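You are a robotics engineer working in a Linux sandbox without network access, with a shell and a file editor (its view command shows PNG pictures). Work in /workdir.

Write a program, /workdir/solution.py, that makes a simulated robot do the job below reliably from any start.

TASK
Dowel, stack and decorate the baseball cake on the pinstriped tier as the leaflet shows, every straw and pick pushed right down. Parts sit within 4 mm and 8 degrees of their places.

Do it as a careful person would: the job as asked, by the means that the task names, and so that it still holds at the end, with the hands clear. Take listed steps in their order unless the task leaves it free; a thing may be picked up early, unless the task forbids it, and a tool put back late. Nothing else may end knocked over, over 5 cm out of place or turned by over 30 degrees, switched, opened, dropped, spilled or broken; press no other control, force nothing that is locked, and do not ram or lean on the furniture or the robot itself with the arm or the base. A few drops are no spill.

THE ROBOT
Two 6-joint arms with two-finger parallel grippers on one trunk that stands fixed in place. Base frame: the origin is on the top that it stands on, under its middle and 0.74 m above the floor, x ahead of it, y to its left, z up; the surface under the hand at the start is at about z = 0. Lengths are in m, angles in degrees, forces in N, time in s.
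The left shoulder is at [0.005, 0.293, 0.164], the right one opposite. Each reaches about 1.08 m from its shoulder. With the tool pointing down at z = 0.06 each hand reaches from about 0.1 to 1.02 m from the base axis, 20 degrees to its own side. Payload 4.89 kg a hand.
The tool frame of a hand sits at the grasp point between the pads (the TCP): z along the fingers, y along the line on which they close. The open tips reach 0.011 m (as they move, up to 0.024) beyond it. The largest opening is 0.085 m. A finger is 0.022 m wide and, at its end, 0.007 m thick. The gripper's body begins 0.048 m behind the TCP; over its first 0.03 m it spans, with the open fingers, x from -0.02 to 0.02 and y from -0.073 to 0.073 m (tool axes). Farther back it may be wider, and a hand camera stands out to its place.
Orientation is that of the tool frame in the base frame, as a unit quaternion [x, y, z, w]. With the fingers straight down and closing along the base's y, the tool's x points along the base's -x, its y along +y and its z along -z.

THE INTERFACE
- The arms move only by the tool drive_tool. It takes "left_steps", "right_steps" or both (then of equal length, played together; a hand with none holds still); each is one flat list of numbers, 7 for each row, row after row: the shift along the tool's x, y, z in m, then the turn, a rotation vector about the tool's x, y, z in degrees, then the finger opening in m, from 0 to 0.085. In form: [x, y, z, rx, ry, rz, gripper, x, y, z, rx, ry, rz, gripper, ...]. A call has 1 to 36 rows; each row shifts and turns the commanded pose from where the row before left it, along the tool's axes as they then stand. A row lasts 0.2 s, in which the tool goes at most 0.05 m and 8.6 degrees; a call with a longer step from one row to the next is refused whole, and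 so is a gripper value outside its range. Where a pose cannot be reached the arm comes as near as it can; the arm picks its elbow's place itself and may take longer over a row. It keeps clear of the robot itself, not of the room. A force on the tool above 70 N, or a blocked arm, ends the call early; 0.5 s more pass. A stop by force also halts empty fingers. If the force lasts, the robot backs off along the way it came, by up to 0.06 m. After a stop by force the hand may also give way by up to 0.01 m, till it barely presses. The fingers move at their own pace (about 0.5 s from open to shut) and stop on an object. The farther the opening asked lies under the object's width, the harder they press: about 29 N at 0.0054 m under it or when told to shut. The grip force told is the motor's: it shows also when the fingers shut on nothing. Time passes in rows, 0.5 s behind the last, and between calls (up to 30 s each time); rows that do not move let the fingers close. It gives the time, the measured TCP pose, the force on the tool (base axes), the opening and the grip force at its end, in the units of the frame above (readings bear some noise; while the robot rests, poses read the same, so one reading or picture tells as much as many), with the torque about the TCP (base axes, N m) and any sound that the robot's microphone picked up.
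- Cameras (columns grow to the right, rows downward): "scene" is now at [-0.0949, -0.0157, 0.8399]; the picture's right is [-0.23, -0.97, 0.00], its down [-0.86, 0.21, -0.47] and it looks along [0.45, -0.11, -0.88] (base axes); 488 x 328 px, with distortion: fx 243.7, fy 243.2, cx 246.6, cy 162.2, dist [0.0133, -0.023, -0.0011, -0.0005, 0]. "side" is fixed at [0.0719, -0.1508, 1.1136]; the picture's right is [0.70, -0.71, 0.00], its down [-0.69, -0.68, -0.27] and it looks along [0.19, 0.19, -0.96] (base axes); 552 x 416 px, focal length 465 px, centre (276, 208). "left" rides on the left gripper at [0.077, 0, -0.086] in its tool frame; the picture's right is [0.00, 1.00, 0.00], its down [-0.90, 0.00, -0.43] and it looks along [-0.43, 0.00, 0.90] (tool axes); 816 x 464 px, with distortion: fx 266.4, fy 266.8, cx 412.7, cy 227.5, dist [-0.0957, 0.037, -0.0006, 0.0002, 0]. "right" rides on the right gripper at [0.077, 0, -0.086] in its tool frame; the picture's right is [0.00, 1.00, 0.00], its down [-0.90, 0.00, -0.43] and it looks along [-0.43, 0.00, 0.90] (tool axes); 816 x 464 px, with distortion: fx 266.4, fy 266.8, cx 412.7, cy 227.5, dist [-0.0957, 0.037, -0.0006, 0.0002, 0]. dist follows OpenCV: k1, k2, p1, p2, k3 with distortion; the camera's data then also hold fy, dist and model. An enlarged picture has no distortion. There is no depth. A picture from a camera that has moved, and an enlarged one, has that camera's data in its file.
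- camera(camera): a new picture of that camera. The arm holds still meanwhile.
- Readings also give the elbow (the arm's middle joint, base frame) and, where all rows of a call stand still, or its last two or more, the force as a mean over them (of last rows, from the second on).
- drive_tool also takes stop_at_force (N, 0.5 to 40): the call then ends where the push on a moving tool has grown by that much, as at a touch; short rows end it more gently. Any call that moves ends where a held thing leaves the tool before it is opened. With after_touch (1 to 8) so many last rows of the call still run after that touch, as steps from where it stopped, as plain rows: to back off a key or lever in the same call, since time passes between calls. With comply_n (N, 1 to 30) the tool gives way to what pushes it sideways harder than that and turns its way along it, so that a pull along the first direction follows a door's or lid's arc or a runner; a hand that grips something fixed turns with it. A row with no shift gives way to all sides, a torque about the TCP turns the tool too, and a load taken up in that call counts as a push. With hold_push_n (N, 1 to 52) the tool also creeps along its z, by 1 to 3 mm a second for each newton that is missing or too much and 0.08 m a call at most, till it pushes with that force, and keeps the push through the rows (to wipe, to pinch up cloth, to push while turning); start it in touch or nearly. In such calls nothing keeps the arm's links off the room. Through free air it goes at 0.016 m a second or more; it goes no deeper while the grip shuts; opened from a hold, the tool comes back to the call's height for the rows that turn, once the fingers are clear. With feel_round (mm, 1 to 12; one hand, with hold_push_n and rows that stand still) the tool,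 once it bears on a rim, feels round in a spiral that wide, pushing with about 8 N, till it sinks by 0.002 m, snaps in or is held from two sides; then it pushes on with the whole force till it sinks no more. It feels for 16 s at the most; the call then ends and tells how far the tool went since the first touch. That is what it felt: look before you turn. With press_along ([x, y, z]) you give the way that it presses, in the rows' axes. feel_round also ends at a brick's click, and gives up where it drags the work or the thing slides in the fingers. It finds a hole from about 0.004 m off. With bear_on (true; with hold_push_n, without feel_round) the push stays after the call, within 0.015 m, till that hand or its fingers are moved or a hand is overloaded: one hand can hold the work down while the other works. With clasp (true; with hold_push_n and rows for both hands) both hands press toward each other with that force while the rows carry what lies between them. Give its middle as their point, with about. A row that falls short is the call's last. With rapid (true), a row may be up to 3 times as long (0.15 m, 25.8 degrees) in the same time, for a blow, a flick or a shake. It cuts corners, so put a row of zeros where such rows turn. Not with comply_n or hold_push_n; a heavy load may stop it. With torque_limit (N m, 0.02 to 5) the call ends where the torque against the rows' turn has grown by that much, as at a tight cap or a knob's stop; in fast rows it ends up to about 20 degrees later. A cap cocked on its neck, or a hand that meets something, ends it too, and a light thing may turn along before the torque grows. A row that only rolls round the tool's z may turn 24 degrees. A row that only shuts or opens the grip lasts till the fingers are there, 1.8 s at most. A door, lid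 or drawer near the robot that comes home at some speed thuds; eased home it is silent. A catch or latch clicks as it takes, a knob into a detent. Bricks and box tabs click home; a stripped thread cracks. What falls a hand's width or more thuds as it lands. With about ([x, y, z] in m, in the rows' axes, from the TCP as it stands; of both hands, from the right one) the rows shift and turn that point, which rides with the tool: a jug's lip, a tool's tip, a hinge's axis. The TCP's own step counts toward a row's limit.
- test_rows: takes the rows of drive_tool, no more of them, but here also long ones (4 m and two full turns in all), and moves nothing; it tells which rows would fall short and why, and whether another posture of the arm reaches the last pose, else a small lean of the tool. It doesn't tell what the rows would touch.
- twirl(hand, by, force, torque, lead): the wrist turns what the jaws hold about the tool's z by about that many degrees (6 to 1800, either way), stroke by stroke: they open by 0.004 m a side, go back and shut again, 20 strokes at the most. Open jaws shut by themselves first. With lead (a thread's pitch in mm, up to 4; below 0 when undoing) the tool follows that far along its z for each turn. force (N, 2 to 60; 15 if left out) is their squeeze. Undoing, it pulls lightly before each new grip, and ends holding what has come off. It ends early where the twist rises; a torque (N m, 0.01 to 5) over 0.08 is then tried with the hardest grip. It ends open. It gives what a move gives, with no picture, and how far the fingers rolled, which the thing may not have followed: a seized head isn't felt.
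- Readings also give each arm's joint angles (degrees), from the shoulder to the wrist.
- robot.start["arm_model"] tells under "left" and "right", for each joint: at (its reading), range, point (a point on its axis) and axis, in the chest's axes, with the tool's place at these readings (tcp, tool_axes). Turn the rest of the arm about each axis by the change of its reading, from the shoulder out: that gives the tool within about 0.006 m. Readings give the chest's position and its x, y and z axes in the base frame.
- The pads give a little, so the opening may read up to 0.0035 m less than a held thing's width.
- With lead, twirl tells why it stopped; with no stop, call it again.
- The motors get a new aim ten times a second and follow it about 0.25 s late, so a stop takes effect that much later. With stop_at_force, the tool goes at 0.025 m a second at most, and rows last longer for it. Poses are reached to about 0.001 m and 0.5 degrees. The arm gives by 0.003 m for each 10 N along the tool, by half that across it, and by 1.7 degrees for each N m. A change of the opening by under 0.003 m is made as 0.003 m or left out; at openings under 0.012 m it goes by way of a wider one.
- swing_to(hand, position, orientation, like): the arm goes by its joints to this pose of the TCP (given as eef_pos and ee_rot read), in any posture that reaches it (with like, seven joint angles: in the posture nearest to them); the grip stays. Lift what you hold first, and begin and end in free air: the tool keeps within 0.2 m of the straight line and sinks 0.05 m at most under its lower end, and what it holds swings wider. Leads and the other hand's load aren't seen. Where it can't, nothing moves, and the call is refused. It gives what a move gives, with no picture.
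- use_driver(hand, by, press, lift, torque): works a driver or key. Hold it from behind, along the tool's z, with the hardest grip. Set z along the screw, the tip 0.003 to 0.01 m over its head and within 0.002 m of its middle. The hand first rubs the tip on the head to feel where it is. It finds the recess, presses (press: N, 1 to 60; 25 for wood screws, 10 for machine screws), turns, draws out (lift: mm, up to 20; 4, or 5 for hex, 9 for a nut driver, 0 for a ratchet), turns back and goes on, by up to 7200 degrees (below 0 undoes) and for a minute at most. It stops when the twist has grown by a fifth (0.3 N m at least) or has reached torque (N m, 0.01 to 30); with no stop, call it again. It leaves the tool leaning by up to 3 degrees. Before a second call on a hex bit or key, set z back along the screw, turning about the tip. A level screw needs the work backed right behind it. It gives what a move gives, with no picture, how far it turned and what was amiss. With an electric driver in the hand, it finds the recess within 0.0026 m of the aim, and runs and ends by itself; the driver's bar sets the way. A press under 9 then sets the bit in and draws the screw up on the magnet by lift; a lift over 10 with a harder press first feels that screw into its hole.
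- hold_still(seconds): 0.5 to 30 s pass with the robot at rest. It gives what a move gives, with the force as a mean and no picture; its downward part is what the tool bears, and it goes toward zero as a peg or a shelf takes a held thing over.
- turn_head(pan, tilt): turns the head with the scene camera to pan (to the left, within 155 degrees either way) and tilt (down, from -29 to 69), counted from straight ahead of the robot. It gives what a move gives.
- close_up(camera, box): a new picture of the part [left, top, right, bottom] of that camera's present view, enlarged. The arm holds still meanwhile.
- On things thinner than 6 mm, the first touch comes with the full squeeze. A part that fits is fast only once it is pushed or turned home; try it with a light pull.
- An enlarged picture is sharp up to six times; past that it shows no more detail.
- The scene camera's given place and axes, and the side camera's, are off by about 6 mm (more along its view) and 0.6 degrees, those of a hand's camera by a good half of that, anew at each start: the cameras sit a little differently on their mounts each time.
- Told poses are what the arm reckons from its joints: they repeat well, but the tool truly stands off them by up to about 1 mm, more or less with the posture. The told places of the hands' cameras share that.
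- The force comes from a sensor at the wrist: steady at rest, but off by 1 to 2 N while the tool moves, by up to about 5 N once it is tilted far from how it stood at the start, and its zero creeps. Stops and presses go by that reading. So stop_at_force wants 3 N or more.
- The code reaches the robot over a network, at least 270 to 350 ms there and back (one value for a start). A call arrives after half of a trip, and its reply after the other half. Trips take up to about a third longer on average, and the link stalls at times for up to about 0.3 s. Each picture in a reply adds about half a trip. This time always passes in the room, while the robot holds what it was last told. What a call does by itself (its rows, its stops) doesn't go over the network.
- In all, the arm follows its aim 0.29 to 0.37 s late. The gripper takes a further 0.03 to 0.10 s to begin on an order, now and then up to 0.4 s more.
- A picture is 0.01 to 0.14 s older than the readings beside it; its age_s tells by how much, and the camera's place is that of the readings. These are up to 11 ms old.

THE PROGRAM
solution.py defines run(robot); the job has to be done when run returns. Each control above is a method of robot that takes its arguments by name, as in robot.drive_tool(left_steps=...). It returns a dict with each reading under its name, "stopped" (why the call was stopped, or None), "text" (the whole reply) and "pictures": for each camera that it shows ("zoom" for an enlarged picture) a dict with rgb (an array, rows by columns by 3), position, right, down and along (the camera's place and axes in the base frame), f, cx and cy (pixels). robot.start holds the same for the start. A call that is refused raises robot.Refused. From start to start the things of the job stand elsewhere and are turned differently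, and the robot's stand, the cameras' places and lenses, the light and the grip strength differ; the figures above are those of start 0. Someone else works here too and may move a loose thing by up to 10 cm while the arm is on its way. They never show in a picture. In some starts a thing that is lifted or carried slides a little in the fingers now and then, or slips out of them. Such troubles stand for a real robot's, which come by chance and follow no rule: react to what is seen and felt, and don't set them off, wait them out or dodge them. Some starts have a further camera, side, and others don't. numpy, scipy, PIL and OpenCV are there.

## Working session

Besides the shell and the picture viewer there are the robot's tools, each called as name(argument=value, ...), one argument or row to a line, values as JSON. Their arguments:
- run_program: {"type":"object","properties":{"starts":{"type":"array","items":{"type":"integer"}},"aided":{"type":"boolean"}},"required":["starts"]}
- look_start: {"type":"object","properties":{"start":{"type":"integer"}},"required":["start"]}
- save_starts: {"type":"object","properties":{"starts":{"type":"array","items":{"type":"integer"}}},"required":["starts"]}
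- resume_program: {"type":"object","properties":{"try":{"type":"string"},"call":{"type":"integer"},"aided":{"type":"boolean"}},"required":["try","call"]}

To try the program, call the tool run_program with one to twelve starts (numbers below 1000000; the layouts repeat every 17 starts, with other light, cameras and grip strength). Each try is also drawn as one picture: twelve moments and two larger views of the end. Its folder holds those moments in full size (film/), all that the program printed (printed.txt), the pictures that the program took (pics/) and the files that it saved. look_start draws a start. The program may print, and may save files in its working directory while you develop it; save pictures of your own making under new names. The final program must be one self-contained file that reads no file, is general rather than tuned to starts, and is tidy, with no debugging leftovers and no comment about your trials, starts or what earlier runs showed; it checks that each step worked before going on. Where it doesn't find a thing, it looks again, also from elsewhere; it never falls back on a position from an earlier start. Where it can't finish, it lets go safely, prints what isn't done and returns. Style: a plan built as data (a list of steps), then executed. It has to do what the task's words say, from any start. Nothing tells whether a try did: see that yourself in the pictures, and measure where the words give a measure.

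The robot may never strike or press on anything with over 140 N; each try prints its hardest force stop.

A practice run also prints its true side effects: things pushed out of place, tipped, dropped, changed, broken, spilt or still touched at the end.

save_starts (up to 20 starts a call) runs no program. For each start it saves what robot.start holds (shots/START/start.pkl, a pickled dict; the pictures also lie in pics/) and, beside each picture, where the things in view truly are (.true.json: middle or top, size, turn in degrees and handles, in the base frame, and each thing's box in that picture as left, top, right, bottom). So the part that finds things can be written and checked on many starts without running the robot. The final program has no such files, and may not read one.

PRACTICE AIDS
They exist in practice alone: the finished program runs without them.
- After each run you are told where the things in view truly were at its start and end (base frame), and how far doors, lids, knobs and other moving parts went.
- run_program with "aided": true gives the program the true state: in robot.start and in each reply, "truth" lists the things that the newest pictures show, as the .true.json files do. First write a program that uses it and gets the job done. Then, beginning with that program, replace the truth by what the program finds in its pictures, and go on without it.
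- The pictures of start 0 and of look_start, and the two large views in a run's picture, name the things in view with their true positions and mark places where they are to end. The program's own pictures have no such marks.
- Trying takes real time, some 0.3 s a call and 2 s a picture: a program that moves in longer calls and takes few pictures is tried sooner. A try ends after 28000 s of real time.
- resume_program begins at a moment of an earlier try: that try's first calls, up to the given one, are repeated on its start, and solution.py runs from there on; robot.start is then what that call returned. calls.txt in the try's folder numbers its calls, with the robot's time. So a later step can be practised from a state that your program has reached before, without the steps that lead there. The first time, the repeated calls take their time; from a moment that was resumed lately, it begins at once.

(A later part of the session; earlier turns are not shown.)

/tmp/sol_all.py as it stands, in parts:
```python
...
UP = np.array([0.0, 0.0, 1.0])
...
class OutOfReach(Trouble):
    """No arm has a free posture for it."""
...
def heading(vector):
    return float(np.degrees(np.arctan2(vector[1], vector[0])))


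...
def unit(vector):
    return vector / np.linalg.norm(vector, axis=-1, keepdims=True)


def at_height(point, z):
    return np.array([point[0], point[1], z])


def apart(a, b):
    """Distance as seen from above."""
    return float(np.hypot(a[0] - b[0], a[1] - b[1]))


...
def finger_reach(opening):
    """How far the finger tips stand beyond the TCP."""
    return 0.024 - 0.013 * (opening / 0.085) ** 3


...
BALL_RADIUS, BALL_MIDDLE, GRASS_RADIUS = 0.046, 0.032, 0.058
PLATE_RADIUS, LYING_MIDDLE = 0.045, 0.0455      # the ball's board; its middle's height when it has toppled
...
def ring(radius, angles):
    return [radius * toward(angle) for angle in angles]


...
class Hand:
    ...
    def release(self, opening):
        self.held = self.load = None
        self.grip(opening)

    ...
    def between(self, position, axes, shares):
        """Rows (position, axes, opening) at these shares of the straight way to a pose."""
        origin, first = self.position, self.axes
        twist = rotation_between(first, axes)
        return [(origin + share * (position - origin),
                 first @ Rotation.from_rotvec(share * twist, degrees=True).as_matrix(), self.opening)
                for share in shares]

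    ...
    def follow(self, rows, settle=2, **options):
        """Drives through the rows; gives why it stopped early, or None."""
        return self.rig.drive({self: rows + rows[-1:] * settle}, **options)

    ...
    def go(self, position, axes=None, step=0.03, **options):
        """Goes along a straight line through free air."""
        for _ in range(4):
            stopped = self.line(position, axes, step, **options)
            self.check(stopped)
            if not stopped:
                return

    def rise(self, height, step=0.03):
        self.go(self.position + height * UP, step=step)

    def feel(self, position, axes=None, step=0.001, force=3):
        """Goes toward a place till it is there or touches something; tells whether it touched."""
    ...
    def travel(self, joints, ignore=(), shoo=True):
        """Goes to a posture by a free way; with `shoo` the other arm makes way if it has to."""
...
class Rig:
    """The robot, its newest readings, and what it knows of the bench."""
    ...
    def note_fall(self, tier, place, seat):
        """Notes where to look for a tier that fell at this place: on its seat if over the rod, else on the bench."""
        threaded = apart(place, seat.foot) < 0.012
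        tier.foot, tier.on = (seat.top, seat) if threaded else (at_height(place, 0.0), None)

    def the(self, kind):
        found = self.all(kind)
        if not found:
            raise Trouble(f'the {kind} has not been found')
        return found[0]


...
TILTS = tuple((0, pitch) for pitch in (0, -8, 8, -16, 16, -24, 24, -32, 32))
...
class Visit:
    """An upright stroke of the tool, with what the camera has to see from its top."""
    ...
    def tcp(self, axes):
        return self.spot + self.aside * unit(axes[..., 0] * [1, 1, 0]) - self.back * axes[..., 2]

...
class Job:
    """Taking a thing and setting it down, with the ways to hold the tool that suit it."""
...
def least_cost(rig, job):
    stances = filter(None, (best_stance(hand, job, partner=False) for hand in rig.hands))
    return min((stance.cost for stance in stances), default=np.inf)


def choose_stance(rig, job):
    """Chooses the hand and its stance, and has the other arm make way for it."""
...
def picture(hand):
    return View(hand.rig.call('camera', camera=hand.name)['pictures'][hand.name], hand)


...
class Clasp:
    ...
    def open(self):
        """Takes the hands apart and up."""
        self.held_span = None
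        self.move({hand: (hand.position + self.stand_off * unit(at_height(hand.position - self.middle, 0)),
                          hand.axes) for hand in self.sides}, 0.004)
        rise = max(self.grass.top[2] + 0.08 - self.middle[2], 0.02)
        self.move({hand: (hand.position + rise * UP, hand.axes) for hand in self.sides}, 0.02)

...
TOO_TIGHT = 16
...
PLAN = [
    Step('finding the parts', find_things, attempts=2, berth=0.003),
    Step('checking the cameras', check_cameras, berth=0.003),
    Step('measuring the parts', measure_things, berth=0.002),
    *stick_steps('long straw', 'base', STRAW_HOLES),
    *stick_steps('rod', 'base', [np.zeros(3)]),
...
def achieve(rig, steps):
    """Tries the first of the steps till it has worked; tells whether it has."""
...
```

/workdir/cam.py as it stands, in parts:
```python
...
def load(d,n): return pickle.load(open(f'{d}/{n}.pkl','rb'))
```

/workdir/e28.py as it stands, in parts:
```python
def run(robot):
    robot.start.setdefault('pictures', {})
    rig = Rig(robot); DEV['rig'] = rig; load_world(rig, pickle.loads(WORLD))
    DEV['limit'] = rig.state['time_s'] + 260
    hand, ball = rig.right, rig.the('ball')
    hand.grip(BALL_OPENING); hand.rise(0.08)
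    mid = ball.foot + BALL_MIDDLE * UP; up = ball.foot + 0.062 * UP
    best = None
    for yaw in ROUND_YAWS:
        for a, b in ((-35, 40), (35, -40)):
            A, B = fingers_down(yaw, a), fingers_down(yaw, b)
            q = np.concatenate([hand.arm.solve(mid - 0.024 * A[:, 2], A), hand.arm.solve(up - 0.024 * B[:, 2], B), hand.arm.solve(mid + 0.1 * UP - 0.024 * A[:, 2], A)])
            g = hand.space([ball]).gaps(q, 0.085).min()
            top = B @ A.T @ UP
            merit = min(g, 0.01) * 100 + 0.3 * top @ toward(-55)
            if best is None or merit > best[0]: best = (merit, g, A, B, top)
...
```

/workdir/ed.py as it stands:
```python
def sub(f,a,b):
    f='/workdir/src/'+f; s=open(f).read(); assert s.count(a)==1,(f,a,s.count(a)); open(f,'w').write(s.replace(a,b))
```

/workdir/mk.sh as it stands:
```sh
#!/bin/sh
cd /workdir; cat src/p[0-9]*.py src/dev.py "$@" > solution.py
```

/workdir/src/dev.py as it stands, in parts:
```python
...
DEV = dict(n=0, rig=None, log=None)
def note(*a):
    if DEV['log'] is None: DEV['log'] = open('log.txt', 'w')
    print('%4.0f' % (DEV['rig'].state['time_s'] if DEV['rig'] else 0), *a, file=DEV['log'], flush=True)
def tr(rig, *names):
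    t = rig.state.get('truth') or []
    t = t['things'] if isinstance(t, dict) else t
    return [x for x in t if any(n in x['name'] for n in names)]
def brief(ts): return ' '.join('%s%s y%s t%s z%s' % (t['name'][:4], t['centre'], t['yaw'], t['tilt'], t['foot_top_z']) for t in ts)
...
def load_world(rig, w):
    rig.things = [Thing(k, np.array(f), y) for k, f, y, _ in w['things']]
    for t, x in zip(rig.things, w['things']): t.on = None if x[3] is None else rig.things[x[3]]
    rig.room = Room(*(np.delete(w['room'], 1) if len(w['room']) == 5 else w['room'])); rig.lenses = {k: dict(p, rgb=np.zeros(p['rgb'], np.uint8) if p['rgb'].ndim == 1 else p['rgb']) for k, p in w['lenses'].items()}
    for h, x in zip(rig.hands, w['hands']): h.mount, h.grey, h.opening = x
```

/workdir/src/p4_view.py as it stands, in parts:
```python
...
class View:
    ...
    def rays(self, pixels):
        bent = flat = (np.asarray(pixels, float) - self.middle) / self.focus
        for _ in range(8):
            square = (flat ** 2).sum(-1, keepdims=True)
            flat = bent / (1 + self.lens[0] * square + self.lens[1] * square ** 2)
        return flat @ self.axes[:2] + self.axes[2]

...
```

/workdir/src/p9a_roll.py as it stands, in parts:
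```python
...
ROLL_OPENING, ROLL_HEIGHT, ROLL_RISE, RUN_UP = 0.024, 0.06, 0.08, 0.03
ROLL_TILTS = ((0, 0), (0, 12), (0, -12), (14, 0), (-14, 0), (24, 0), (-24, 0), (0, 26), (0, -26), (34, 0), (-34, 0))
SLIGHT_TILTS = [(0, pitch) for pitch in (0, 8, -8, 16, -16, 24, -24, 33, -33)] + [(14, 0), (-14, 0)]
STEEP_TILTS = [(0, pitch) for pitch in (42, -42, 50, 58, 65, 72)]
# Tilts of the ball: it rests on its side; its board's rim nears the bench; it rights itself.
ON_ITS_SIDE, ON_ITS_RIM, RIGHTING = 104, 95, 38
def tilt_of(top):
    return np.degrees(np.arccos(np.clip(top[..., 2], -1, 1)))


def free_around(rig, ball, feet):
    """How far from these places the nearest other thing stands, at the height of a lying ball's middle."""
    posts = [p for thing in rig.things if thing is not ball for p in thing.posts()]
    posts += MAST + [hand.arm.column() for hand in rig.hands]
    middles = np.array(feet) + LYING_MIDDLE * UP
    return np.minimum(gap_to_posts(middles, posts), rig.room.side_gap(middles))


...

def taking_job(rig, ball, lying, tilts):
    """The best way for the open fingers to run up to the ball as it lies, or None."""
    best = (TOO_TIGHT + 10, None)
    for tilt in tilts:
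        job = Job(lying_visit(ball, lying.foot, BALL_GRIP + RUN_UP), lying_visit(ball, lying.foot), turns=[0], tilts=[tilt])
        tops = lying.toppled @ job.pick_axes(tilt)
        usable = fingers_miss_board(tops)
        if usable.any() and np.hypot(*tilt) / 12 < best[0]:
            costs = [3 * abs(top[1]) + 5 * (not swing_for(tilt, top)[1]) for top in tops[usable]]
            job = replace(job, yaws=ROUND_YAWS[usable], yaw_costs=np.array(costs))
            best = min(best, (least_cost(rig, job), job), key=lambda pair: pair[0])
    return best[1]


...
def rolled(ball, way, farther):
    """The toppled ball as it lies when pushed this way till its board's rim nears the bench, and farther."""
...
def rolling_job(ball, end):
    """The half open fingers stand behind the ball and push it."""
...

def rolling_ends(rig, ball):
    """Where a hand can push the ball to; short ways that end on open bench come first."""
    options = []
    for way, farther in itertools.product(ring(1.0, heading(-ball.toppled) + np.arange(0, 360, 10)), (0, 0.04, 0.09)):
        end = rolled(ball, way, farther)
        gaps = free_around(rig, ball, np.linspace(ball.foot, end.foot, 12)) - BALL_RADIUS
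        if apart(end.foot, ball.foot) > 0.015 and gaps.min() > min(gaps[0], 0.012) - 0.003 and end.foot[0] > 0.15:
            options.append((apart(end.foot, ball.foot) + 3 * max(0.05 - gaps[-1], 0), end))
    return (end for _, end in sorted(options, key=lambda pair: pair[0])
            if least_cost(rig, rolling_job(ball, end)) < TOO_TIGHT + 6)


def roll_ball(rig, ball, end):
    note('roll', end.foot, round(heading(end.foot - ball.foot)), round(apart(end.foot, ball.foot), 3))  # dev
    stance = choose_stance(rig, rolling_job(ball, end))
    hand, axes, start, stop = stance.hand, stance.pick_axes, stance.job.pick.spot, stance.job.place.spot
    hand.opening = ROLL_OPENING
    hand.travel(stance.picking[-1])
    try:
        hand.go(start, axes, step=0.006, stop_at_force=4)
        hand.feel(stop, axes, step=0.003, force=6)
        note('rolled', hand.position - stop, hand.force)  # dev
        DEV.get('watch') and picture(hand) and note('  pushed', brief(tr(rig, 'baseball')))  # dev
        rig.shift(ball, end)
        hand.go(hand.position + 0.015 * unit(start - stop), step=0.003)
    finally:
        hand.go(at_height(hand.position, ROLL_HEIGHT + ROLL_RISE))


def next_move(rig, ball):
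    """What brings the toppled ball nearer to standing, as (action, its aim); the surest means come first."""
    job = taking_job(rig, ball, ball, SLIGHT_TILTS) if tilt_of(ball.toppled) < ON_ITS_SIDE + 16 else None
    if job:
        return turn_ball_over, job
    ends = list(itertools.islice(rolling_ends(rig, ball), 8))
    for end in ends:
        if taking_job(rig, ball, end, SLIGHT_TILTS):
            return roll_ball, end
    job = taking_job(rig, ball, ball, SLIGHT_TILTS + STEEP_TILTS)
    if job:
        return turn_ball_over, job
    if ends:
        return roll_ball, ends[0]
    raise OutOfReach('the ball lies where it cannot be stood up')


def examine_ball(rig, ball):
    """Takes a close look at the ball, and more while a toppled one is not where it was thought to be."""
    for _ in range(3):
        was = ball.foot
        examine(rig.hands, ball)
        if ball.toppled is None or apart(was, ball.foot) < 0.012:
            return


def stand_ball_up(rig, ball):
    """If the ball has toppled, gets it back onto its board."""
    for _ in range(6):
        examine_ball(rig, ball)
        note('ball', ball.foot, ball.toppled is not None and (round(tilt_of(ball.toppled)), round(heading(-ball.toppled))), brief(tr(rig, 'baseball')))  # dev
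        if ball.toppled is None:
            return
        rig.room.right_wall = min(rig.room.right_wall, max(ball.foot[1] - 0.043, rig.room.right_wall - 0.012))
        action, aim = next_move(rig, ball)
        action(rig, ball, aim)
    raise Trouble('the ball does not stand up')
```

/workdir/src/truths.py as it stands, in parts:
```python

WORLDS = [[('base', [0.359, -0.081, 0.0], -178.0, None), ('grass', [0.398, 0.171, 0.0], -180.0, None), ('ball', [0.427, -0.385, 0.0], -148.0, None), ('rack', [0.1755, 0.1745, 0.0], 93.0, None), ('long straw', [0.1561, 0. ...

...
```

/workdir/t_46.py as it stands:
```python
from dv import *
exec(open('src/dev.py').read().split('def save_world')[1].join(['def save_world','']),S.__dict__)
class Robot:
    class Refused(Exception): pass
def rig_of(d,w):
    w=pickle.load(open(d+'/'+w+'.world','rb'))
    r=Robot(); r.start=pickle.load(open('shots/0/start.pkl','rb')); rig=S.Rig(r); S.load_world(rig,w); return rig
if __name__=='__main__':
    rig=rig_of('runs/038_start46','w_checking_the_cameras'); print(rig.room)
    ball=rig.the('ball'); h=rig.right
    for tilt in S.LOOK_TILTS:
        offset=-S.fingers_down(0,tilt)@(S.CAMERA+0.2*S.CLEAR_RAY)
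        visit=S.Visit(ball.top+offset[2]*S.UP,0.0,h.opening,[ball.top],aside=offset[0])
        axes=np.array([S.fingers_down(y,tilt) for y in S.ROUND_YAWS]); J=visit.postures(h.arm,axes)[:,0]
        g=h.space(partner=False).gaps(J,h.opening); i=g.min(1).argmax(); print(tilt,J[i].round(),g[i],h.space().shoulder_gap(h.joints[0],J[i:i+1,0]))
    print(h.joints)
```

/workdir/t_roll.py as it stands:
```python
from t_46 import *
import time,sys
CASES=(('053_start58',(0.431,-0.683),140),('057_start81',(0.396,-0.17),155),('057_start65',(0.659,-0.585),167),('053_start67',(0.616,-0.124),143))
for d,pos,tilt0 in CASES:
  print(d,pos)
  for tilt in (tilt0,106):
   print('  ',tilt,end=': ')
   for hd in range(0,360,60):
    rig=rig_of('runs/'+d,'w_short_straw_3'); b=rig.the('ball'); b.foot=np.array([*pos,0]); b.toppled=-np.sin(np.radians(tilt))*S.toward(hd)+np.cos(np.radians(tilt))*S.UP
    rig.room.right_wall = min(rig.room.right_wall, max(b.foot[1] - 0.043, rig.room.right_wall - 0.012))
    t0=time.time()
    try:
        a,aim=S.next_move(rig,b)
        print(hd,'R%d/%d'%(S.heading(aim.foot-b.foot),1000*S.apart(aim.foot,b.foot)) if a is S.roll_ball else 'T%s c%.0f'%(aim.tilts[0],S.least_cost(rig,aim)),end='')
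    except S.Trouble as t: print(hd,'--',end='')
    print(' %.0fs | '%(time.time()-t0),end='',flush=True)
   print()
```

```bash
cd /workdir; python3 - <<'EOF'
from ed import sub
sub('p9a_roll.py','''SLIGHT_TILTS = [(0, pitch) for pitch in (0, 8, -8, 16, -16, 24, -24, 33, -33)] + [(14, 0), (-14, 0)]
STEEP_TILTS = [(0, pitch) for pitch in (42, -42, 50, 58, 65, 72)]
''','''TAKING_TILTS = TILTS + ((14, 0), (-14, 0), (0, 42))
DRAG_OPENING, DRAG_HEIGHT, DRAG_PUSH = 0.002, 0.08, 3.5
DRAG_TILTS = ((0, 0), (0, 10), (0, -10), (12, 0), (-12, 0), (0, 20), (0, -20), (0, 30), (0, 40))
''')
sub('p9a_roll.py','''ROLL_TILTS = ((0, 0), (0, 12), (0, -12), (14, 0), (-14, 0), (24, 0), (-24, 0), (0, 26), (0, -26), (34, 0), (-34, 0))''','''ROLL_TILTS = ((0, 0), (0, 12), (0, -12), (14, 0), (-14, 0), (26, 0), (-26, 0))''')
sub('p9a_roll.py','def taking_job(rig, ball, lying, tilts):','def taking_job(rig, ball, lying):')
sub('p9a_roll.py','''    best = (TOO_TIGHT + 10, None)
    for tilt in tilts:''','''    best = (TOO_TIGHT, None)
    for tilt in TAKING_TILTS:''')
s=open('src/p9a_roll.py').read()
a=s.index('def rolling_ends'); b=s.index('def roll_ball')
s=s[:a]+'''def room_at(rig, ball, foot):
    """The room beside the ball after rolling straight to this place; None if something is in its way."""
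    gaps = free_around(rig, ball, np.linspace(ball.foot, foot, 12)) - BALL_RADIUS
    return gaps[-1] if gaps.min() > min(gaps[0], 0.012) - 0.003 and foot[0] > 0.15 else None


def rolling_end(rig, ball):
    """Where a hand can push the ball so that it can then be taken, best by a short way onto open bench; or None."""
    options = []
    for way, farther in itertools.product(ring(1.0, heading(-ball.toppled) + np.arange(0, 360, 15)), (0, 0.04)):
        end = rolled(ball, way, farther)
        room, length = room_at(rig, ball, end.foot), apart(end.foot, ball.foot)
        if room is not None and length > 0.015:
            options.append((length + 3 * max(0.05 - room, 0), end))
    return next((end for _, end in sorted(options, key=lambda pair: pair[0])
                 if least_cost(rig, rolling_job(ball, end)) < TOO_TIGHT and taking_job(rig, ball, end)), None)


'''+s[b:]
a=s.index('def next_move'); b=s.index('def examine_ball')
s=s[:a]+'''def dragging_job(rig, ball):
    """The shut fingers rest on the ball, best behind its board's rim, and draw it toward open bench."""
    options = []
    for way in ring(1.0, np.arange(0, 360, 15)):
        room = room_at(rig, ball, ball.foot + 0.05 * way)
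        ahead = -ball.toppled @ way
        hook = PLATE_RADIUS * np.sqrt(1 - ahead ** 2) - (BALL_MIDDLE - 0.005) * ahead + 0.014
        lags = [(0.018, 0.02), (0.005, 0.03)] + [(hook, 0.0)] * int(0.018 < hook < 0.06 and ball.toppled[2] < -0.5)
        tips_over = ahead > 0.7 and tilt_of(ball.toppled) < 125 and room_at(rig, ball, ball.foot + 0.09 * way) is not None
        if room is not None:
            options += [(cost - room - 0.01 * abs(ahead), -lag * way, (0.11 if tips_over else 0.058) * way) for lag, cost in lags]
    for _, *ends in sorted(options, key=lambda option: option[0]):
        job = Job(*(Visit(ball.foot + end + DRAG_HEIGHT * UP, ROLL_RISE, DRAG_OPENING, [], [ball], back=finger_reach(0))
                    for end in ends), turns=[0], tilts=DRAG_TILTS)
        if least_cost(rig, job) < TOO_TIGHT:
            return job
    raise OutOfReach('the ball lies where it cannot be stood up')


def drag_ball(rig, ball, job):
    stance = choose_stance(rig, job)
    hand, axes, stroke = stance.hand, stance.pick_axes, job.place.spot - job.pick.spot
    note('drag', round(heading(stroke)), round(apart(job.pick.spot, ball.foot), 3), round(apart(job.place.spot, ball.foot), 3), axes[:, 2])  # dev
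    hand.opening = DRAG_OPENING
    hand.travel(stance.picking[-1])
    try:
        if not hand.feel(job.pick.tcp(axes) + 0.032 * UP, axes, step=0.005):
            hand.feel(job.pick.tcp(axes), axes)
        note('touch', ((hand.position - job.pick.tcp(axes)) * 1000).round(1), hand.force)  # dev
        parts = int(np.linalg.norm(stroke) / 0.025)
        for _ in range(parts):
            rows = hand.between(hand.position + stroke / parts, axes, np.linspace(0, 1, 16))
            stopped = hand.follow(rows, settle=0, hold_push_n=DRAG_PUSH, bear_on=True,
                                  press_along=(-hand.axes[2]).round(4).tolist())
            DEV.get('watch') and picture(hand) and note('  part', stopped, ((hand.position - job.pick.tcp(axes)) * 1000).round(1), hand.force, brief(tr(rig, 'baseball')))  # dev
            if stopped or hand.position[2] < job.pick.tcp(axes)[2] - 0.012:
                break
        ball.foot = ball.foot + 0.035 * unit(stroke)
    finally:
        hand.go(hand.position - 0.02 * axes[:, 2], step=0.004)
        hand.go(at_height(hand.position, stance.job.place.tcp(axes)[2] + ROLL_RISE), step=0.01)


def next_move(rig, ball):
    """What brings the toppled ball nearer to standing, as (action, its aim); the surest means come first."""
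    job = tilt_of(ball.toppled) < ON_ITS_SIDE + 16 and taking_job(rig, ball, ball)
    if job:
        return turn_ball_over, job
    end = rolling_end(rig, ball)
    return (roll_ball, end) if end else (drag_ball, dragging_job(rig, ball))


'''+s[b:]
s=s.replace("for _ in range(6):\n        examine_ball","for _ in range(8):\n        examine_ball")
open('src/p9a_roll.py','w').write(s)
s=open('t_roll.py').read()
s=s.replace("if a is S.roll_ball else","if a is S.roll_ball else 'D%d/%d c%.0f'%(S.heading(aim.place.spot-b.foot),1000*S.apart(aim.pick.spot,b.foot),S.least_cost(rig,aim)) if a is S.drag_ball else")
open('t_roll.py','w').write(s)
EOF
./mk.sh; python3 t_roll.py; sed -n 232,240p runs/057_start65/calls.txt; cat res.sh
```

```text
053_start58 (0.431, -0.683)
   140: 0 D30/18 c5 3s | 60 D30/18 c5 2s | 120 D30/18 c5 2s | 180 D30/18 c5 1s | 240 D30/18 c5 1s | 300 D30/18 c5 2s | 
   106: 0 D29/18 c5 2s | 60 D29/18 c5 1s | 120 D30/18 c5 1s | 180 D30/18 c5 1s | 240 D30/18 c5 2s | 300 D30/18 c5 1s | 
057_start81 (0.396, -0.17)
   155: 0 R-105/73 0s | 60 R44/48 1s | 120 R60/57 1s | 180 R-105/62 0s | 240 R-105/48 1s | 300 R-104/53 1s | 
   106: 0 T(0, 0) c5 1s | 60 T(0, 32) c4 1s | 120 T(0, 16) c1 0s | 180 T(0, 16) c1 0s | 240 T(0, 32) c9 1s | 300 T(0, 16) c4 1s | 
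057_start65 (0.659, -0.585)
   167: 0 D105/18 c4 3s | 60 D105/18 c4 3s | 120 D105/18 c4 3s | 180 D105/18 c4 2s | 240 D105/18 c4 2s | 300 D105/18 c4 2s | 
   106: 0 D105/18 c4 3s | 60 D105/18 c4 2s | 120 D105/18 c4 2s | 180 D105/18 c4 2s | 240 D105/18 c4 3s | 300 T(0, -32) c3 0s | 
053_start67 (0.616, -0.124)
   143: 0 D-105/5 c15 6s | 60 D-105/5 c15 5s | 120 D-75/5 c15 6s | 180 D-105/5 c15 8s | 240 D-105/5 c15 6s | 300 D-75/5 c15 7s | 
   106: 0 D-105/5 c15 6s | 60 T(0, 42) c5 0s | 120 T(0, 42) c5 0s | 180 D-105/5 c15 5s | 240 D-75/5 c15 4s | 300 D-105/5 c15 6s | 
232 624.2 s drive_tool
233 626.4 s drive_tool
234 629.8 s drive_tool
235 634.8 s drive_tool
236 642.8 s drive_tool
237 644.4 s drive_tool
238 646.5 s drive_tool
239 648.9 s drive_tool
240 649.2 s close_up
#!/bin/sh
# res.sh RUN STEPNAME : build a solution that goes on after that step
cd /workdir; n=$(echo "$2" | tr ' ' '_'); w=runs/$1/w_$n.world; [ -f $w ] || w=runs/$1/w.world
cat > /tmp/r.py <<F
def _resume(rig, steps):
    load_world(rig, pickle.loads(WORLD)); return steps[[s.name for s in steps].index('$2') + 1:]
DEV['resume'] = _resume
_Rig = Rig
def Rig(robot):
    robot.start.setdefault('pictures', {}); return _Rig(robot)
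F
./mkw.sh $w /tmp/r.py; python3 -c "
import pickle,solution; w=pickle.load(open('$w','rb')); t=w.get('time')
if t: print([l for l in open('runs/$1/calls.txt') if float(l.split()[1])<=t+0.05][-1])"
```

```bash
cd /workdir; cat > mk4.sh <<'EOF'
#!/bin/sh
cd /workdir; python3 - <<'F' > /tmp/w4.py
import pickle
W={}
for d,t in (('057_start65',642.8),('057_start81',626.2),('053_start67',572.1),('053_start58',604.2)):
    W[t]=pickle.load(open('runs/%s/w_short_straw_3.world'%d,'rb'))
print('WORLDS =',repr(pickle.dumps(W)))
print('''
def run(robot):
    robot.start.setdefault('pictures', {})
    rig = Rig(robot); DEV['rig'] = rig; W = pickle.loads(WORLDS); load_world(rig, W[min(W, key=lambda t: abs(t - rig.state['time_s']))])
    DEV['limit'] = rig.state['time_s'] + 520; DEV['watch'] = True
    rig.note_fall(rig.the('ball'), rig.right.position, rig.the('grass')); rig.right.release(0.085); rig.right.rise(0.05)
    print(achieve(rig, [s for s in PLAN[[s.name for s in PLAN].index('ball'):]]))
''')
F
./mk.sh /tmp/w4.py
EOF
chmod +x mk4.sh; ./mk4.sh; python3 -c "import solution"
```

```text
(no output)
```

resume_program(
  try="057_start65",
  call=236,
  aided=true,
)

```text
start 65: the program crashed; ended at 1168 s after 171 calls; force stops 0; side effects: none; picture: runs/070_start65/film.png
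truly, at the start (base frame, m): pinstriped tier middle [0.365, -0.132, 0.054], turned -88.0 degrees; grass tier middle [0.433, 0.105, 0.031], turned -91.0 degrees; baseball tier middle [0.535, -0.433, 0.039], turned -11.0 degrees; long dowel straw middle [0.217, 0.068, 0.067], turned 84.0 degrees; long dowel straw middle [0.272, 0.155, 0.067], turned 84.0 degrees; long dowel straw middle [0.267, 0.109, 0.067], turned 84.0 degrees; long dowel straw middle [0.263, 0.063, 0.067], turned 84.0 degrees; short dowel straw middle [0.231, 0.205, 0.049], turned 84.0 degrees; short dowel straw middle [0.226, 0.159, 0.049], turned 84.0 degrees; short dowel straw middle [0.222, 0.113, 0.049], turned 84.0 degrees; centre rod middle [0.276, 0.201, 0.099], turned 84.0 degrees; bat candle middle [0.222, -0.362, 0.063], turned 80.0 degrees; bat candle middle [0.214, -0.407, 0.063], turned 80.0 degrees; bat candle middle [0.206, -0.453, 0.063], turned 80.0 degrees; bat candle middle [0.198, -0.498, 0.063], turned 80.0 degrees; bat candle middle [0.26, -0.415, 0.063], turned 80.0 degrees
truly, at the end (base frame, m): pinstriped tier middle [0.365, -0.132, 0.054], turned -88.0 degrees; grass tier middle [0.365, -0.132, 0.138], turned -88.0 degrees; baseball tier middle [0.489, -0.556, 0.044], turned -85.0 degrees; long dowel straw middle [0.396, -0.161, 0.059], turned 78.0 degrees; long dowel straw middle [0.334, -0.103, 0.059], turned 59.0 degrees; long dowel straw middle [0.336, -0.163, 0.059], turned 67.0 degrees; long dowel straw middle [0.394, -0.101, 0.059], turned 82.0 degrees; short dowel straw middle [0.396, -0.13, 0.14], turned 125.0 degrees; short dowel straw middle [0.348, -0.105, 0.14], turned 98.0 degrees; short dowel straw middle [0.35, -0.159, 0.14], turned 71.0 degrees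; centre rod middle [0.366, -0.132, 0.106], turned 53.0 degrees; bat candle middle [0.222, -0.362, 0.063], turned 80.0 degrees; bat candle middle [0.214, -0.407, 0.063], turned 80.0 degrees; bat candle middle [0.206, -0.453, 0.063], turned 80.0 degrees; bat candle middle [0.198, -0.498, 0.063], turned 80.0 degrees; bat candle middle [0.26, -0.415, 0.063], turned 80.0 degrees
^^^^^^^^^^^^^^^^^^^^^^^^^^^^^^^^^^^^
  File "solution.py", line 522, in follow
    return self.rig.drive({self: rows + rows[-1:] * settle}, **options)
           ~~~~~~~~~~~~~~^^^^^^^^^^^^^^^^^^^^^^^^^^^^^^^^^^^^^^^^^^^^^^
  File "solution.py", line 647, in drive
    stopped = self.call('drive_tool', **chunk, **options)['stopped']
              ~~~~~~~~~^^^^^^^^^^^^^^^^^^^^^^^^^^^^^^^^^^
  File "solution.py", line 632, in call
    assert self.state['time_s'] < DEV.get('limit', 2400), 'time limit'  # dev
           ^^^^^^^^^^^^^^^^^^^^^^^^^^^^^^^^^^^^^^^^^^^^^
AssertionError: time limit

During handling of the above exception, another exception occurred:

Traceback (most recent call last):
  File "solution.py", line 2969, in run
    print(achieve(rig, [s for s in PLAN[[s.name for s in PLAN].index('ball'):]]))
          ~~~~~~~^^^^^^^^^^^^^^^^^^^^^^^^^^^^^^^^^^^^^^^^^^^^^^^^^^^^^^^^^^^^^^^
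  File "solution.py", line 2906, in achieve
    step.perform(rig, *step.arguments)
    ~~~~~~~~~~~~^^^^^^^^^^^^^^^^^^^^^^
  File "solution.py", line 2511, in stack_ball
    stand_ball_up(rig, ball)
    ~~~~~~~~~~~~~^^^^^^^^^^^
  File "solution.py", line 2748, in stand_ball_up
    action(rig, ball, aim)
    ~~~~~~^^^^^^^^^^^^^^^^
  File "solution.py", line 2675, in roll_ball
    hand.go(at_height(hand.position, ROLL_HEIGHT + ROLL_RISE))
    ~~~~~~~^^^^^^^^^^^^^^^^^^^^^^^^^^^^^^^^^^^^^^^^^^^^^^^^^^^
  File "solution.py", line 540, in go
    stopped = self.line(position, axes, step, **options)
  File "solution.py", line 528, in line
    return self.follow(self.between(position, axes, eased(np.array([0, effort]))), **options)
           ~~~~~~~~~~~^^^^^^^^^^^^^^^^^^^^^^^^^^^^^^^^^^^^^^^^^^^^^^^^^^^^^^^^^^^^^^^^^^^^^^^
  File "solution.py", line 522, in follow
    return self.rig.drive({self: rows + rows[-1:] * settle}, **options)
           ~~~~~~~~~~~~~~^^^^^^^^^^^^^^^^^^^^^^^^^^^^^^^^^^^^^^^^^^^^^^
  File "solution.py", line 647, in drive
    stopped = self.call('drive_tool', **chunk, **options)['stopped']
              ~~~~~~~~~^^^^^^^^^^^^^^^^^^^^^^^^^^^^^^^^^^
  File "solution.py", line 632, in call
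    assert self.state['time_s'] < DEV.get('limit', 2400), 'time limit'  # dev
           ^^^^^^^^^^^^^^^^^^^^^^^^^^^^^^^^^^^^^^^^^^^^^
AssertionError: time limit
```

resume_program(
  try="053_start58",
  call=236,
  aided=true,
)

```text
start 58: the program ran to its end; ended at 615 s after 4 calls; force stops 0; side effects: none; picture: runs/071_start58/film.png
truly, at the start (base frame, m): pinstriped tier middle [0.352, -0.223, 0.054], turned -90.0 degrees; grass tier middle [0.442, 0.009, 0.031], turned -87.0 degrees; baseball tier middle [0.517, -0.555, 0.039], turned -144.0 degrees; long dowel straw middle [0.238, -0.054, 0.067], turned 86.0 degrees; long dowel straw middle [0.291, 0.034, 0.067], turned 86.0 degrees; long dowel straw middle [0.288, -0.011, 0.067], turned 86.0 degrees; long dowel straw middle [0.284, -0.057, 0.067], turned 86.0 degrees; short dowel straw middle [0.249, 0.084, 0.049], turned 86.0 degrees; short dowel straw middle [0.245, 0.038, 0.049], turned 86.0 degrees; short dowel straw middle [0.242, -0.008, 0.049], turned 86.0 degrees; centre rod middle [0.295, 0.08, 0.099], turned 86.0 degrees; bat candle middle [0.331, -0.486, 0.063], turned 95.0 degrees; bat candle middle [0.335, -0.532, 0.063], turned 95.0 degrees; bat candle middle [0.339, -0.578, 0.063], turned 95.0 degrees; bat candle middle [0.343, -0.624, 0.063], turned 95.0 degrees; bat candle middle [0.381, -0.528, 0.063], turned 95.0 degrees
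truly, at the end (base frame, m): pinstriped tier middle [0.352, -0.223, 0.054], turned -90.0 degrees; grass tier middle [0.351, -0.223, 0.138], turned -91.0 degrees; baseball tier middle [0.353, -0.222, 0.208], turned -91.0 degrees; short dowel straw middle [0.383, -0.223, 0.14], turned 123.0 degrees; centre rod middle [0.352, -0.223, 0.106], turned 57.0 degrees; bat candle middle [0.331, -0.486, 0.063], turned 95.0 degrees; bat candle middle [0.335, -0.532, 0.063], turned 95.0 degrees; bat candle middle [0.339, -0.578, 0.063], turned 95.0 degrees; bat candle middle [0.343, -0.624, 0.063], turned 95.0 degrees; bat candle middle [0.381, -0.528, 0.063], turned 95.0 degrees; pennant middle [0.375, -0.454, 0.072], turned 95.0 degrees; pennant middle [0.392, -0.648, 0.072], turned -85.0 degrees; star topper middle [0.385, -0.574, 0.061], turned -85.0 degrees; cake leaflet middle [0.632, -0.07, 0.133], turned -90.0 degrees; dowel holder middle [0.266, 0.013, 0.02], turned -94.0 degrees
True
```

```bash
cd /workdir; for d in runs/070* runs/071*; do echo $d; grep -v "measure" $d/log.txt | cut -c1-200; cat $d/printed.txt | tail -5; done
```

```text
runs/070_start65
 646 == ball
 659 lying 0.17 -0.03 [ 0.15   -0.2171  0.0455] [ 0.0257 -0.9127 -0.4079]
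 667 lying 0.33 0.14 [ 0.6545 -0.5797  0.0455] [ 0.2077  0.016  -0.9781]
 678 lying 0.7 0.02 [ 0.6566 -0.5826  0.0455] [ 0.2132  0.0315 -0.9765]
 678 stacked [ 291.7872 -452.2661] 178.07859418654942 pins[0.365, -0.132, 0.054] y-88.0 t0 z[0.0, 0.107] base[0.659, -0.585, 0.039] y-16.0 t167 z[-0.011, 0.089]
 678 TROUBLE the ball does not sit right
 678 == ball
 691 lying 0.7 0.02 [ 0.6563 -0.5824  0.0455] [ 0.1924  0.0374 -0.9806]
 696 lying 0.73 0.0 [ 0.6553 -0.5828  0.0455] [ 0.1619  0.0242 -0.9865]
 696 ball [ 0.6553 -0.5828  0.    ] (171, -171) base[0.659, -0.585, 0.039] y-16.0 t167 z[-0.011, 0.089]
 696 stance right 3.4 40
 696 drag 105 0.018 0.058 [ 0.2198 -0.604  -0.766 ]
 716 touch [-0.  -0.5  6.6] [ 0.4 -0.6  0.1]
 720   part None [-7.2 24.   3.9] [ 0.4 -0.4  3.2] base[0.657, -0.574, 0.039] y-12.0 t157 z[-0.023, 0.1]
 725   part None [-13.9  48.8  -4.2] [ 0.3 -0.1  0.7] base[0.659, -0.576, 0.039] y-14.0 t162 z[-0.018, 0.097]
 730   part None [-21.   73.7 -18.1] [ 0.1 -0.8  0.1] base[0.662, -0.569, 0.039] y-10.0 t154 z[-0.024, 0.103]
 740 lying 0.57 0.05 [ 0.6615 -0.5659  0.0455] [ 0.1902 -0.4201 -0.8873]
 744 lying 0.6 0.04 [ 0.6605 -0.565   0.0455] [ 0.1565 -0.3968 -0.9045]
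 744 ball [ 0.6605 -0.565   0.    ] (155, 112) base[0.662, -0.57, 0.04] y-10.0 t154 z[-0.024, 0.103]
 744 stance right 4.8 40
 744 drag 120 0.043 0.058 [ 0.3214 -0.5567 -0.766 ]
 762 touch [ 0.8 -1.2 10.1] [ 1.6 -0.4 -0.3]
 766   part None [-11.3  20.6   5.2] [ 2.7 -1.3  5.1] base[0.655, -0.553, 0.04] y-4.0 t134 z[-0.034, 0.114]
 770   part None [-24.4  43.3  11.6] [ 2.5 -0.6  4.9] base[0.649, -0.542, 0.041] y5.0 t115 z[-0.035, 0.117]
 775   part None [-37.6  65.7  15.7] [ 2.2 -0.7  4.6] base[0.643, -0.531, 0.043] y15.0 t98 z[-0.027, 0.114]
 780   part None [-50.1  87.1  15.7] [1.5 0.  3.1] base[0.64, -0.523, 0.045] y24.0 t87 z[-0.022, 0.113]
 789 lying 0.08 0.02 [ 0.6102 -0.5221  0.0455] [ 0.0363 -0.1401 -0.9895]
 789 lying 0.34 -0.15 [ 0.5597 -0.4204  0.0455] [-0.33    0.2392 -0.9132]
 789 lying 0.25 0.0 [ 0.4945 -0.2779  0.0455] [ 0.8388  0.54   -0.0698]
 789 lying 0.46 0.05 [ 0.6618 -0.59    0.0455] [ 0.1233  0.166  -0.9784]
 803 lying 0.5 0.04 [ 0.6611 -0.589   0.0455] [ 0.0911  0.2012 -0.9753]
 807 lying 0.51 0.04 [ 0.661  -0.5894  0.0455] [ 0.0932  0.1898 -0.9774]
 807 ball [ 0.661  -0.5894  0.    ] (168, -116) base[0.663, -0.59, 0.039] y-19.0 t168 z[-0.012, 0.09]
 807 stance right 3.4 40
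 807 drag 105 0.018 0.058 [ 0.2198 -0.604  -0.766 ]
 826 touch [ 1.  -1.2  5.1] [ 0.4 -0.5  0.4]
 830   part None [-6.4 23.1  4.1] [ 1.  -1.1  3.9] base[0.66, -0.578, 0.038] y-16.0 t165 z[-0.015, 0.091]
 835   part None [-13.4  48.3   1.8] [ 0.9 -0.3  2.3] base[0.657, -0.566, 0.04] y-11.0 t148 z[-0.028, 0.108]
 839   part None [-21.   72.2 -10. ] [ 0.6 -0.5 -0.1] base[0.66, -0.558, 0.04] y-5.0 t141 z[-0.031, 0.111]
 849 lying 0.46 0.08 [ 0.6582 -0.5536  0.0455] [ 0.2343 -0.5632 -0.7924]
 849 ball [ 0.6582 -0.5536  0.    ] (142, 113) base[0.66, -0.558, 0.04] y-5.0 t141 z[-0.031, 0.111]
 849 stance right 3.4 40
 849 drag 135 0.036 0.058 [ 0.3214 -0.5567 -0.766 ]
 867 touch [ 0.7  0.2 10.5] [ 1.3 -0.4  0.5]
 871   part None [-20.6  21.7  14. ] [ 2.4 -0.9  5.5] base[0.651, -0.548, 0.04] y1.0 t122 z[-0.036, 0.117]
 876   part None [-42.9  44.1  16.8] [ 1.2 -0.7  3.5] base[0.641, -0.538, 0.043] y15.0 t103 z[-0.03, 0.117]
 880   part None [-64.6  66.6  13.4] [ 1.5 -0.3  0.1] base[0.629, -0.532, 0.046] y30.0 t89 z[-0.02, 0.112]
 890 lying 0.29 0.44 [ 0.6258 -0.5256  0.0455] [ 0.4679 -0.8815  0.0639]
 890 ball [ 0.6258 -0.5256  0.    ] (86, 118) base[0.629, -0.532, 0.046] y30.0 t89 z[-0.02, 0.112]
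 890 stance right 6.5 16
 890 turn [(0, 16)] [ 0.57   -0.48    0.0455] -18 [ 0.1378 -0.2387 -0.9613] [ 0.0061 -0.0344 -0.9994]
 918 pinch [  1.   -0.1 -23.2] 0.0815 12.9
 918   pinched base[0.63, -0.533, 0.046] y28.0 t90 z[-0.019, 0.111]
 927 TROUBLE the ball has slipped out
 927 == ball
 937 lying 0.35 0.39 [ 0.6253 -0.5255  0.0455] [ 0.403  -0.899  -0.1716]
 941 lying 0.32 0.4 [ 0.6261 -0.5254  0.0455] [ 0.4204 -0.8886 -0.1834]
 941 ball [ 0.6261 -0.5254  0.    ] (101, 115) base[0.629, -0.533, 0.045] y10.0 t100 z[-0.026, 0.115]
 941 roll [ 0.6382 -0.5152  0.    ] 40 0.016
 941 stance right 11.0 26
 958 rolled [ 0.0001 -0.001   0.0001] [-0.5 -0.6  0.2]
 958   pushed base[0.646, -0.525, 0.045] y7.0 t100 z[-0.026, 0.116]
 968 lying 0.32 0.4 [ 0.6431 -0.5189  0.0455] [ 0.3505 -0.9122 -0.2121]
 968 ball [ 0.6431 -0.5189  0.    ] (102, 111) base[0.644, -0.525, 0.045] y7.0 t100 z[-0.026, 0.115]
 968 roll [ 0.6591 -0.5072  0.    ] 36 0.02
 968 stance right 5.4 26
 986 rolled [ 0.0003 -0.0007 -0.0009] [ 0.5 -0.9  0.6]
 986   pushed base[0.664, -0.514, 0.045] y4.0 t100 z[-0.026, 0.117]
 996 lying 0.33 0.4 [ 0.6591 -0.508   0.0455] [ 0.2899 -0.928  -0.234 ]
 996 ball [ 0.6591 -0.508   0.    ] (104, 107) base[0.66, -0.515, 0.045] y3.0 t100 z[-0.026, 0.115]
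 996 stance right 2.0 20
 996 drag 165 0.018 0.058 [ 0.262  -0.2198 -0.9397]
1015 touch [-0.7 -0.8 15.1] [1.3 0.1 0.6]
1020   part None [-24.9   6.2  12.7] [1.5 0.8 2.3] base[0.654, -0.514, 0.045] y7.0 t96 z[-0.022, 0.111]
1025   part None [-48.7  12.2  10. ] [0.8 0.6 2.4] base[0.642, -0.511, 0.046] y30.0 t87 z[-0.013, 0.104]
1030   part None [-72.3  18.8   2.5] [0.5 0.6 0.5] base[0.64, -0.514, 0.046] y14.0 t90 z[-0.01, 0.102]
1041 lying 0.36 0.38 [ 0.6366 -0.5044  0.0455] [ 0.2224 -0.9696 -0.1023]
1046 lying 0.37 0.37 [ 0.6354 -0.5036  0.0455] [ 0.2533 -0.9581 -0.1337]
1046 ball [ 0.6354 -0.5036  0.    ] (98, 105) base[0.639, -0.513, 0.046] y21.0 t89 z[-0.01, 0.101]
1046 stance right 8.6 8
1046 turn [(0, 8)] [ 0.57   -0.48    0.0455] -6 [ 0.0242 -0.1371 -0.9903] [ 0.0061 -0.0344 -0.9994]
1075 pinch [  0.3   0.  -20.8] 0.0811 12.1
1075   pinched base[0.638, -0.513, 0.046] y20.0 t89 z[-0.01, 0.101]
1081   lifted 13.0 base[0.638, -0.509, 0.11] y19.0 t89 z[0.054, 0.165]
1084   swung 13.0 base[0.573, -0.49, 0.128] y-12.0 t95 z[0.07, 0.185]
1099 lying 0.37 0.13 [ 0.5771 -0.505   0.0455] [ 0.2379 -0.7355 -0.6344]
1104 lying 0.41 0.23 [ 0.5772 -0.5051  0.0455] [ 0.239  -0.7349 -0.6347]
1104 ball [ 0.5772 -0.5051  0.    ] (129, 108) base[0.579, -0.511, 0.041] y-56.0 t128 z[-0.026, 0.109]
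1104 roll [ 0.5462 -0.4893  0.    ] 153 0.035
1104 stance right 9.4 26
1124 rolled [ 0.0003  0.0001 -0.0004] [-0.6 -1.1 -0.5]
1124   pushed base[0.521, -0.535, 0.041] y-91.0 t127 z[-0.032, 0.114]
1133 lying 0.07 0.16 [ 0.5535 -0.5408  0.0455] [-0.732  -0.3342 -0.5937]
1133 lying 0.29 0.28 [ 0.5131 -0.5545  0.0455] [ 0.8027  0.0411 -0.595 ]
1143 lying 0.41 0.12 [ 0.514  -0.5542  0.0455] [ 0.7904  0.0425 -0.6111]
1148 lying 0.43 0.1 [ 0.5138 -0.5538  0.0455] [ 0.7854  0.0531 -0.6167]
1148 ball [ 0.5138 -0.5538  0.    ] (128, -176) base[0.519, -0.555, 0.041] y-91.0 t127 z[-0.026, 0.108]
1148 roll [ 0.4871 -0.5485  0.    ] 169 0.027
1148 stance right 4.4 26
              ~~~~~~~~~^^^^^^^^^^^^^^^^^^^^^^^^^^^^^^^^^^
  File "solution.py", line 632, in call
    assert self.state['time_s'] < DEV.get('limit', 2400), 'time limit'  # dev
           ^^^^^^^^^^^^^^^^^^^^^^^^^^^^^^^^^^^^^^^^^^^^^
AssertionError: time limit
runs/071_start58
 612 == ball
 614 stacked [0.9208 2.0601] -0.569798299249328 pins[0.352, -0.223, 0.054] y-90.0 t0 z[0.0, 0.107] base[0.353, -0.222, 0.208] y-91.0 t0 z[0.169, 0.247]
True
```

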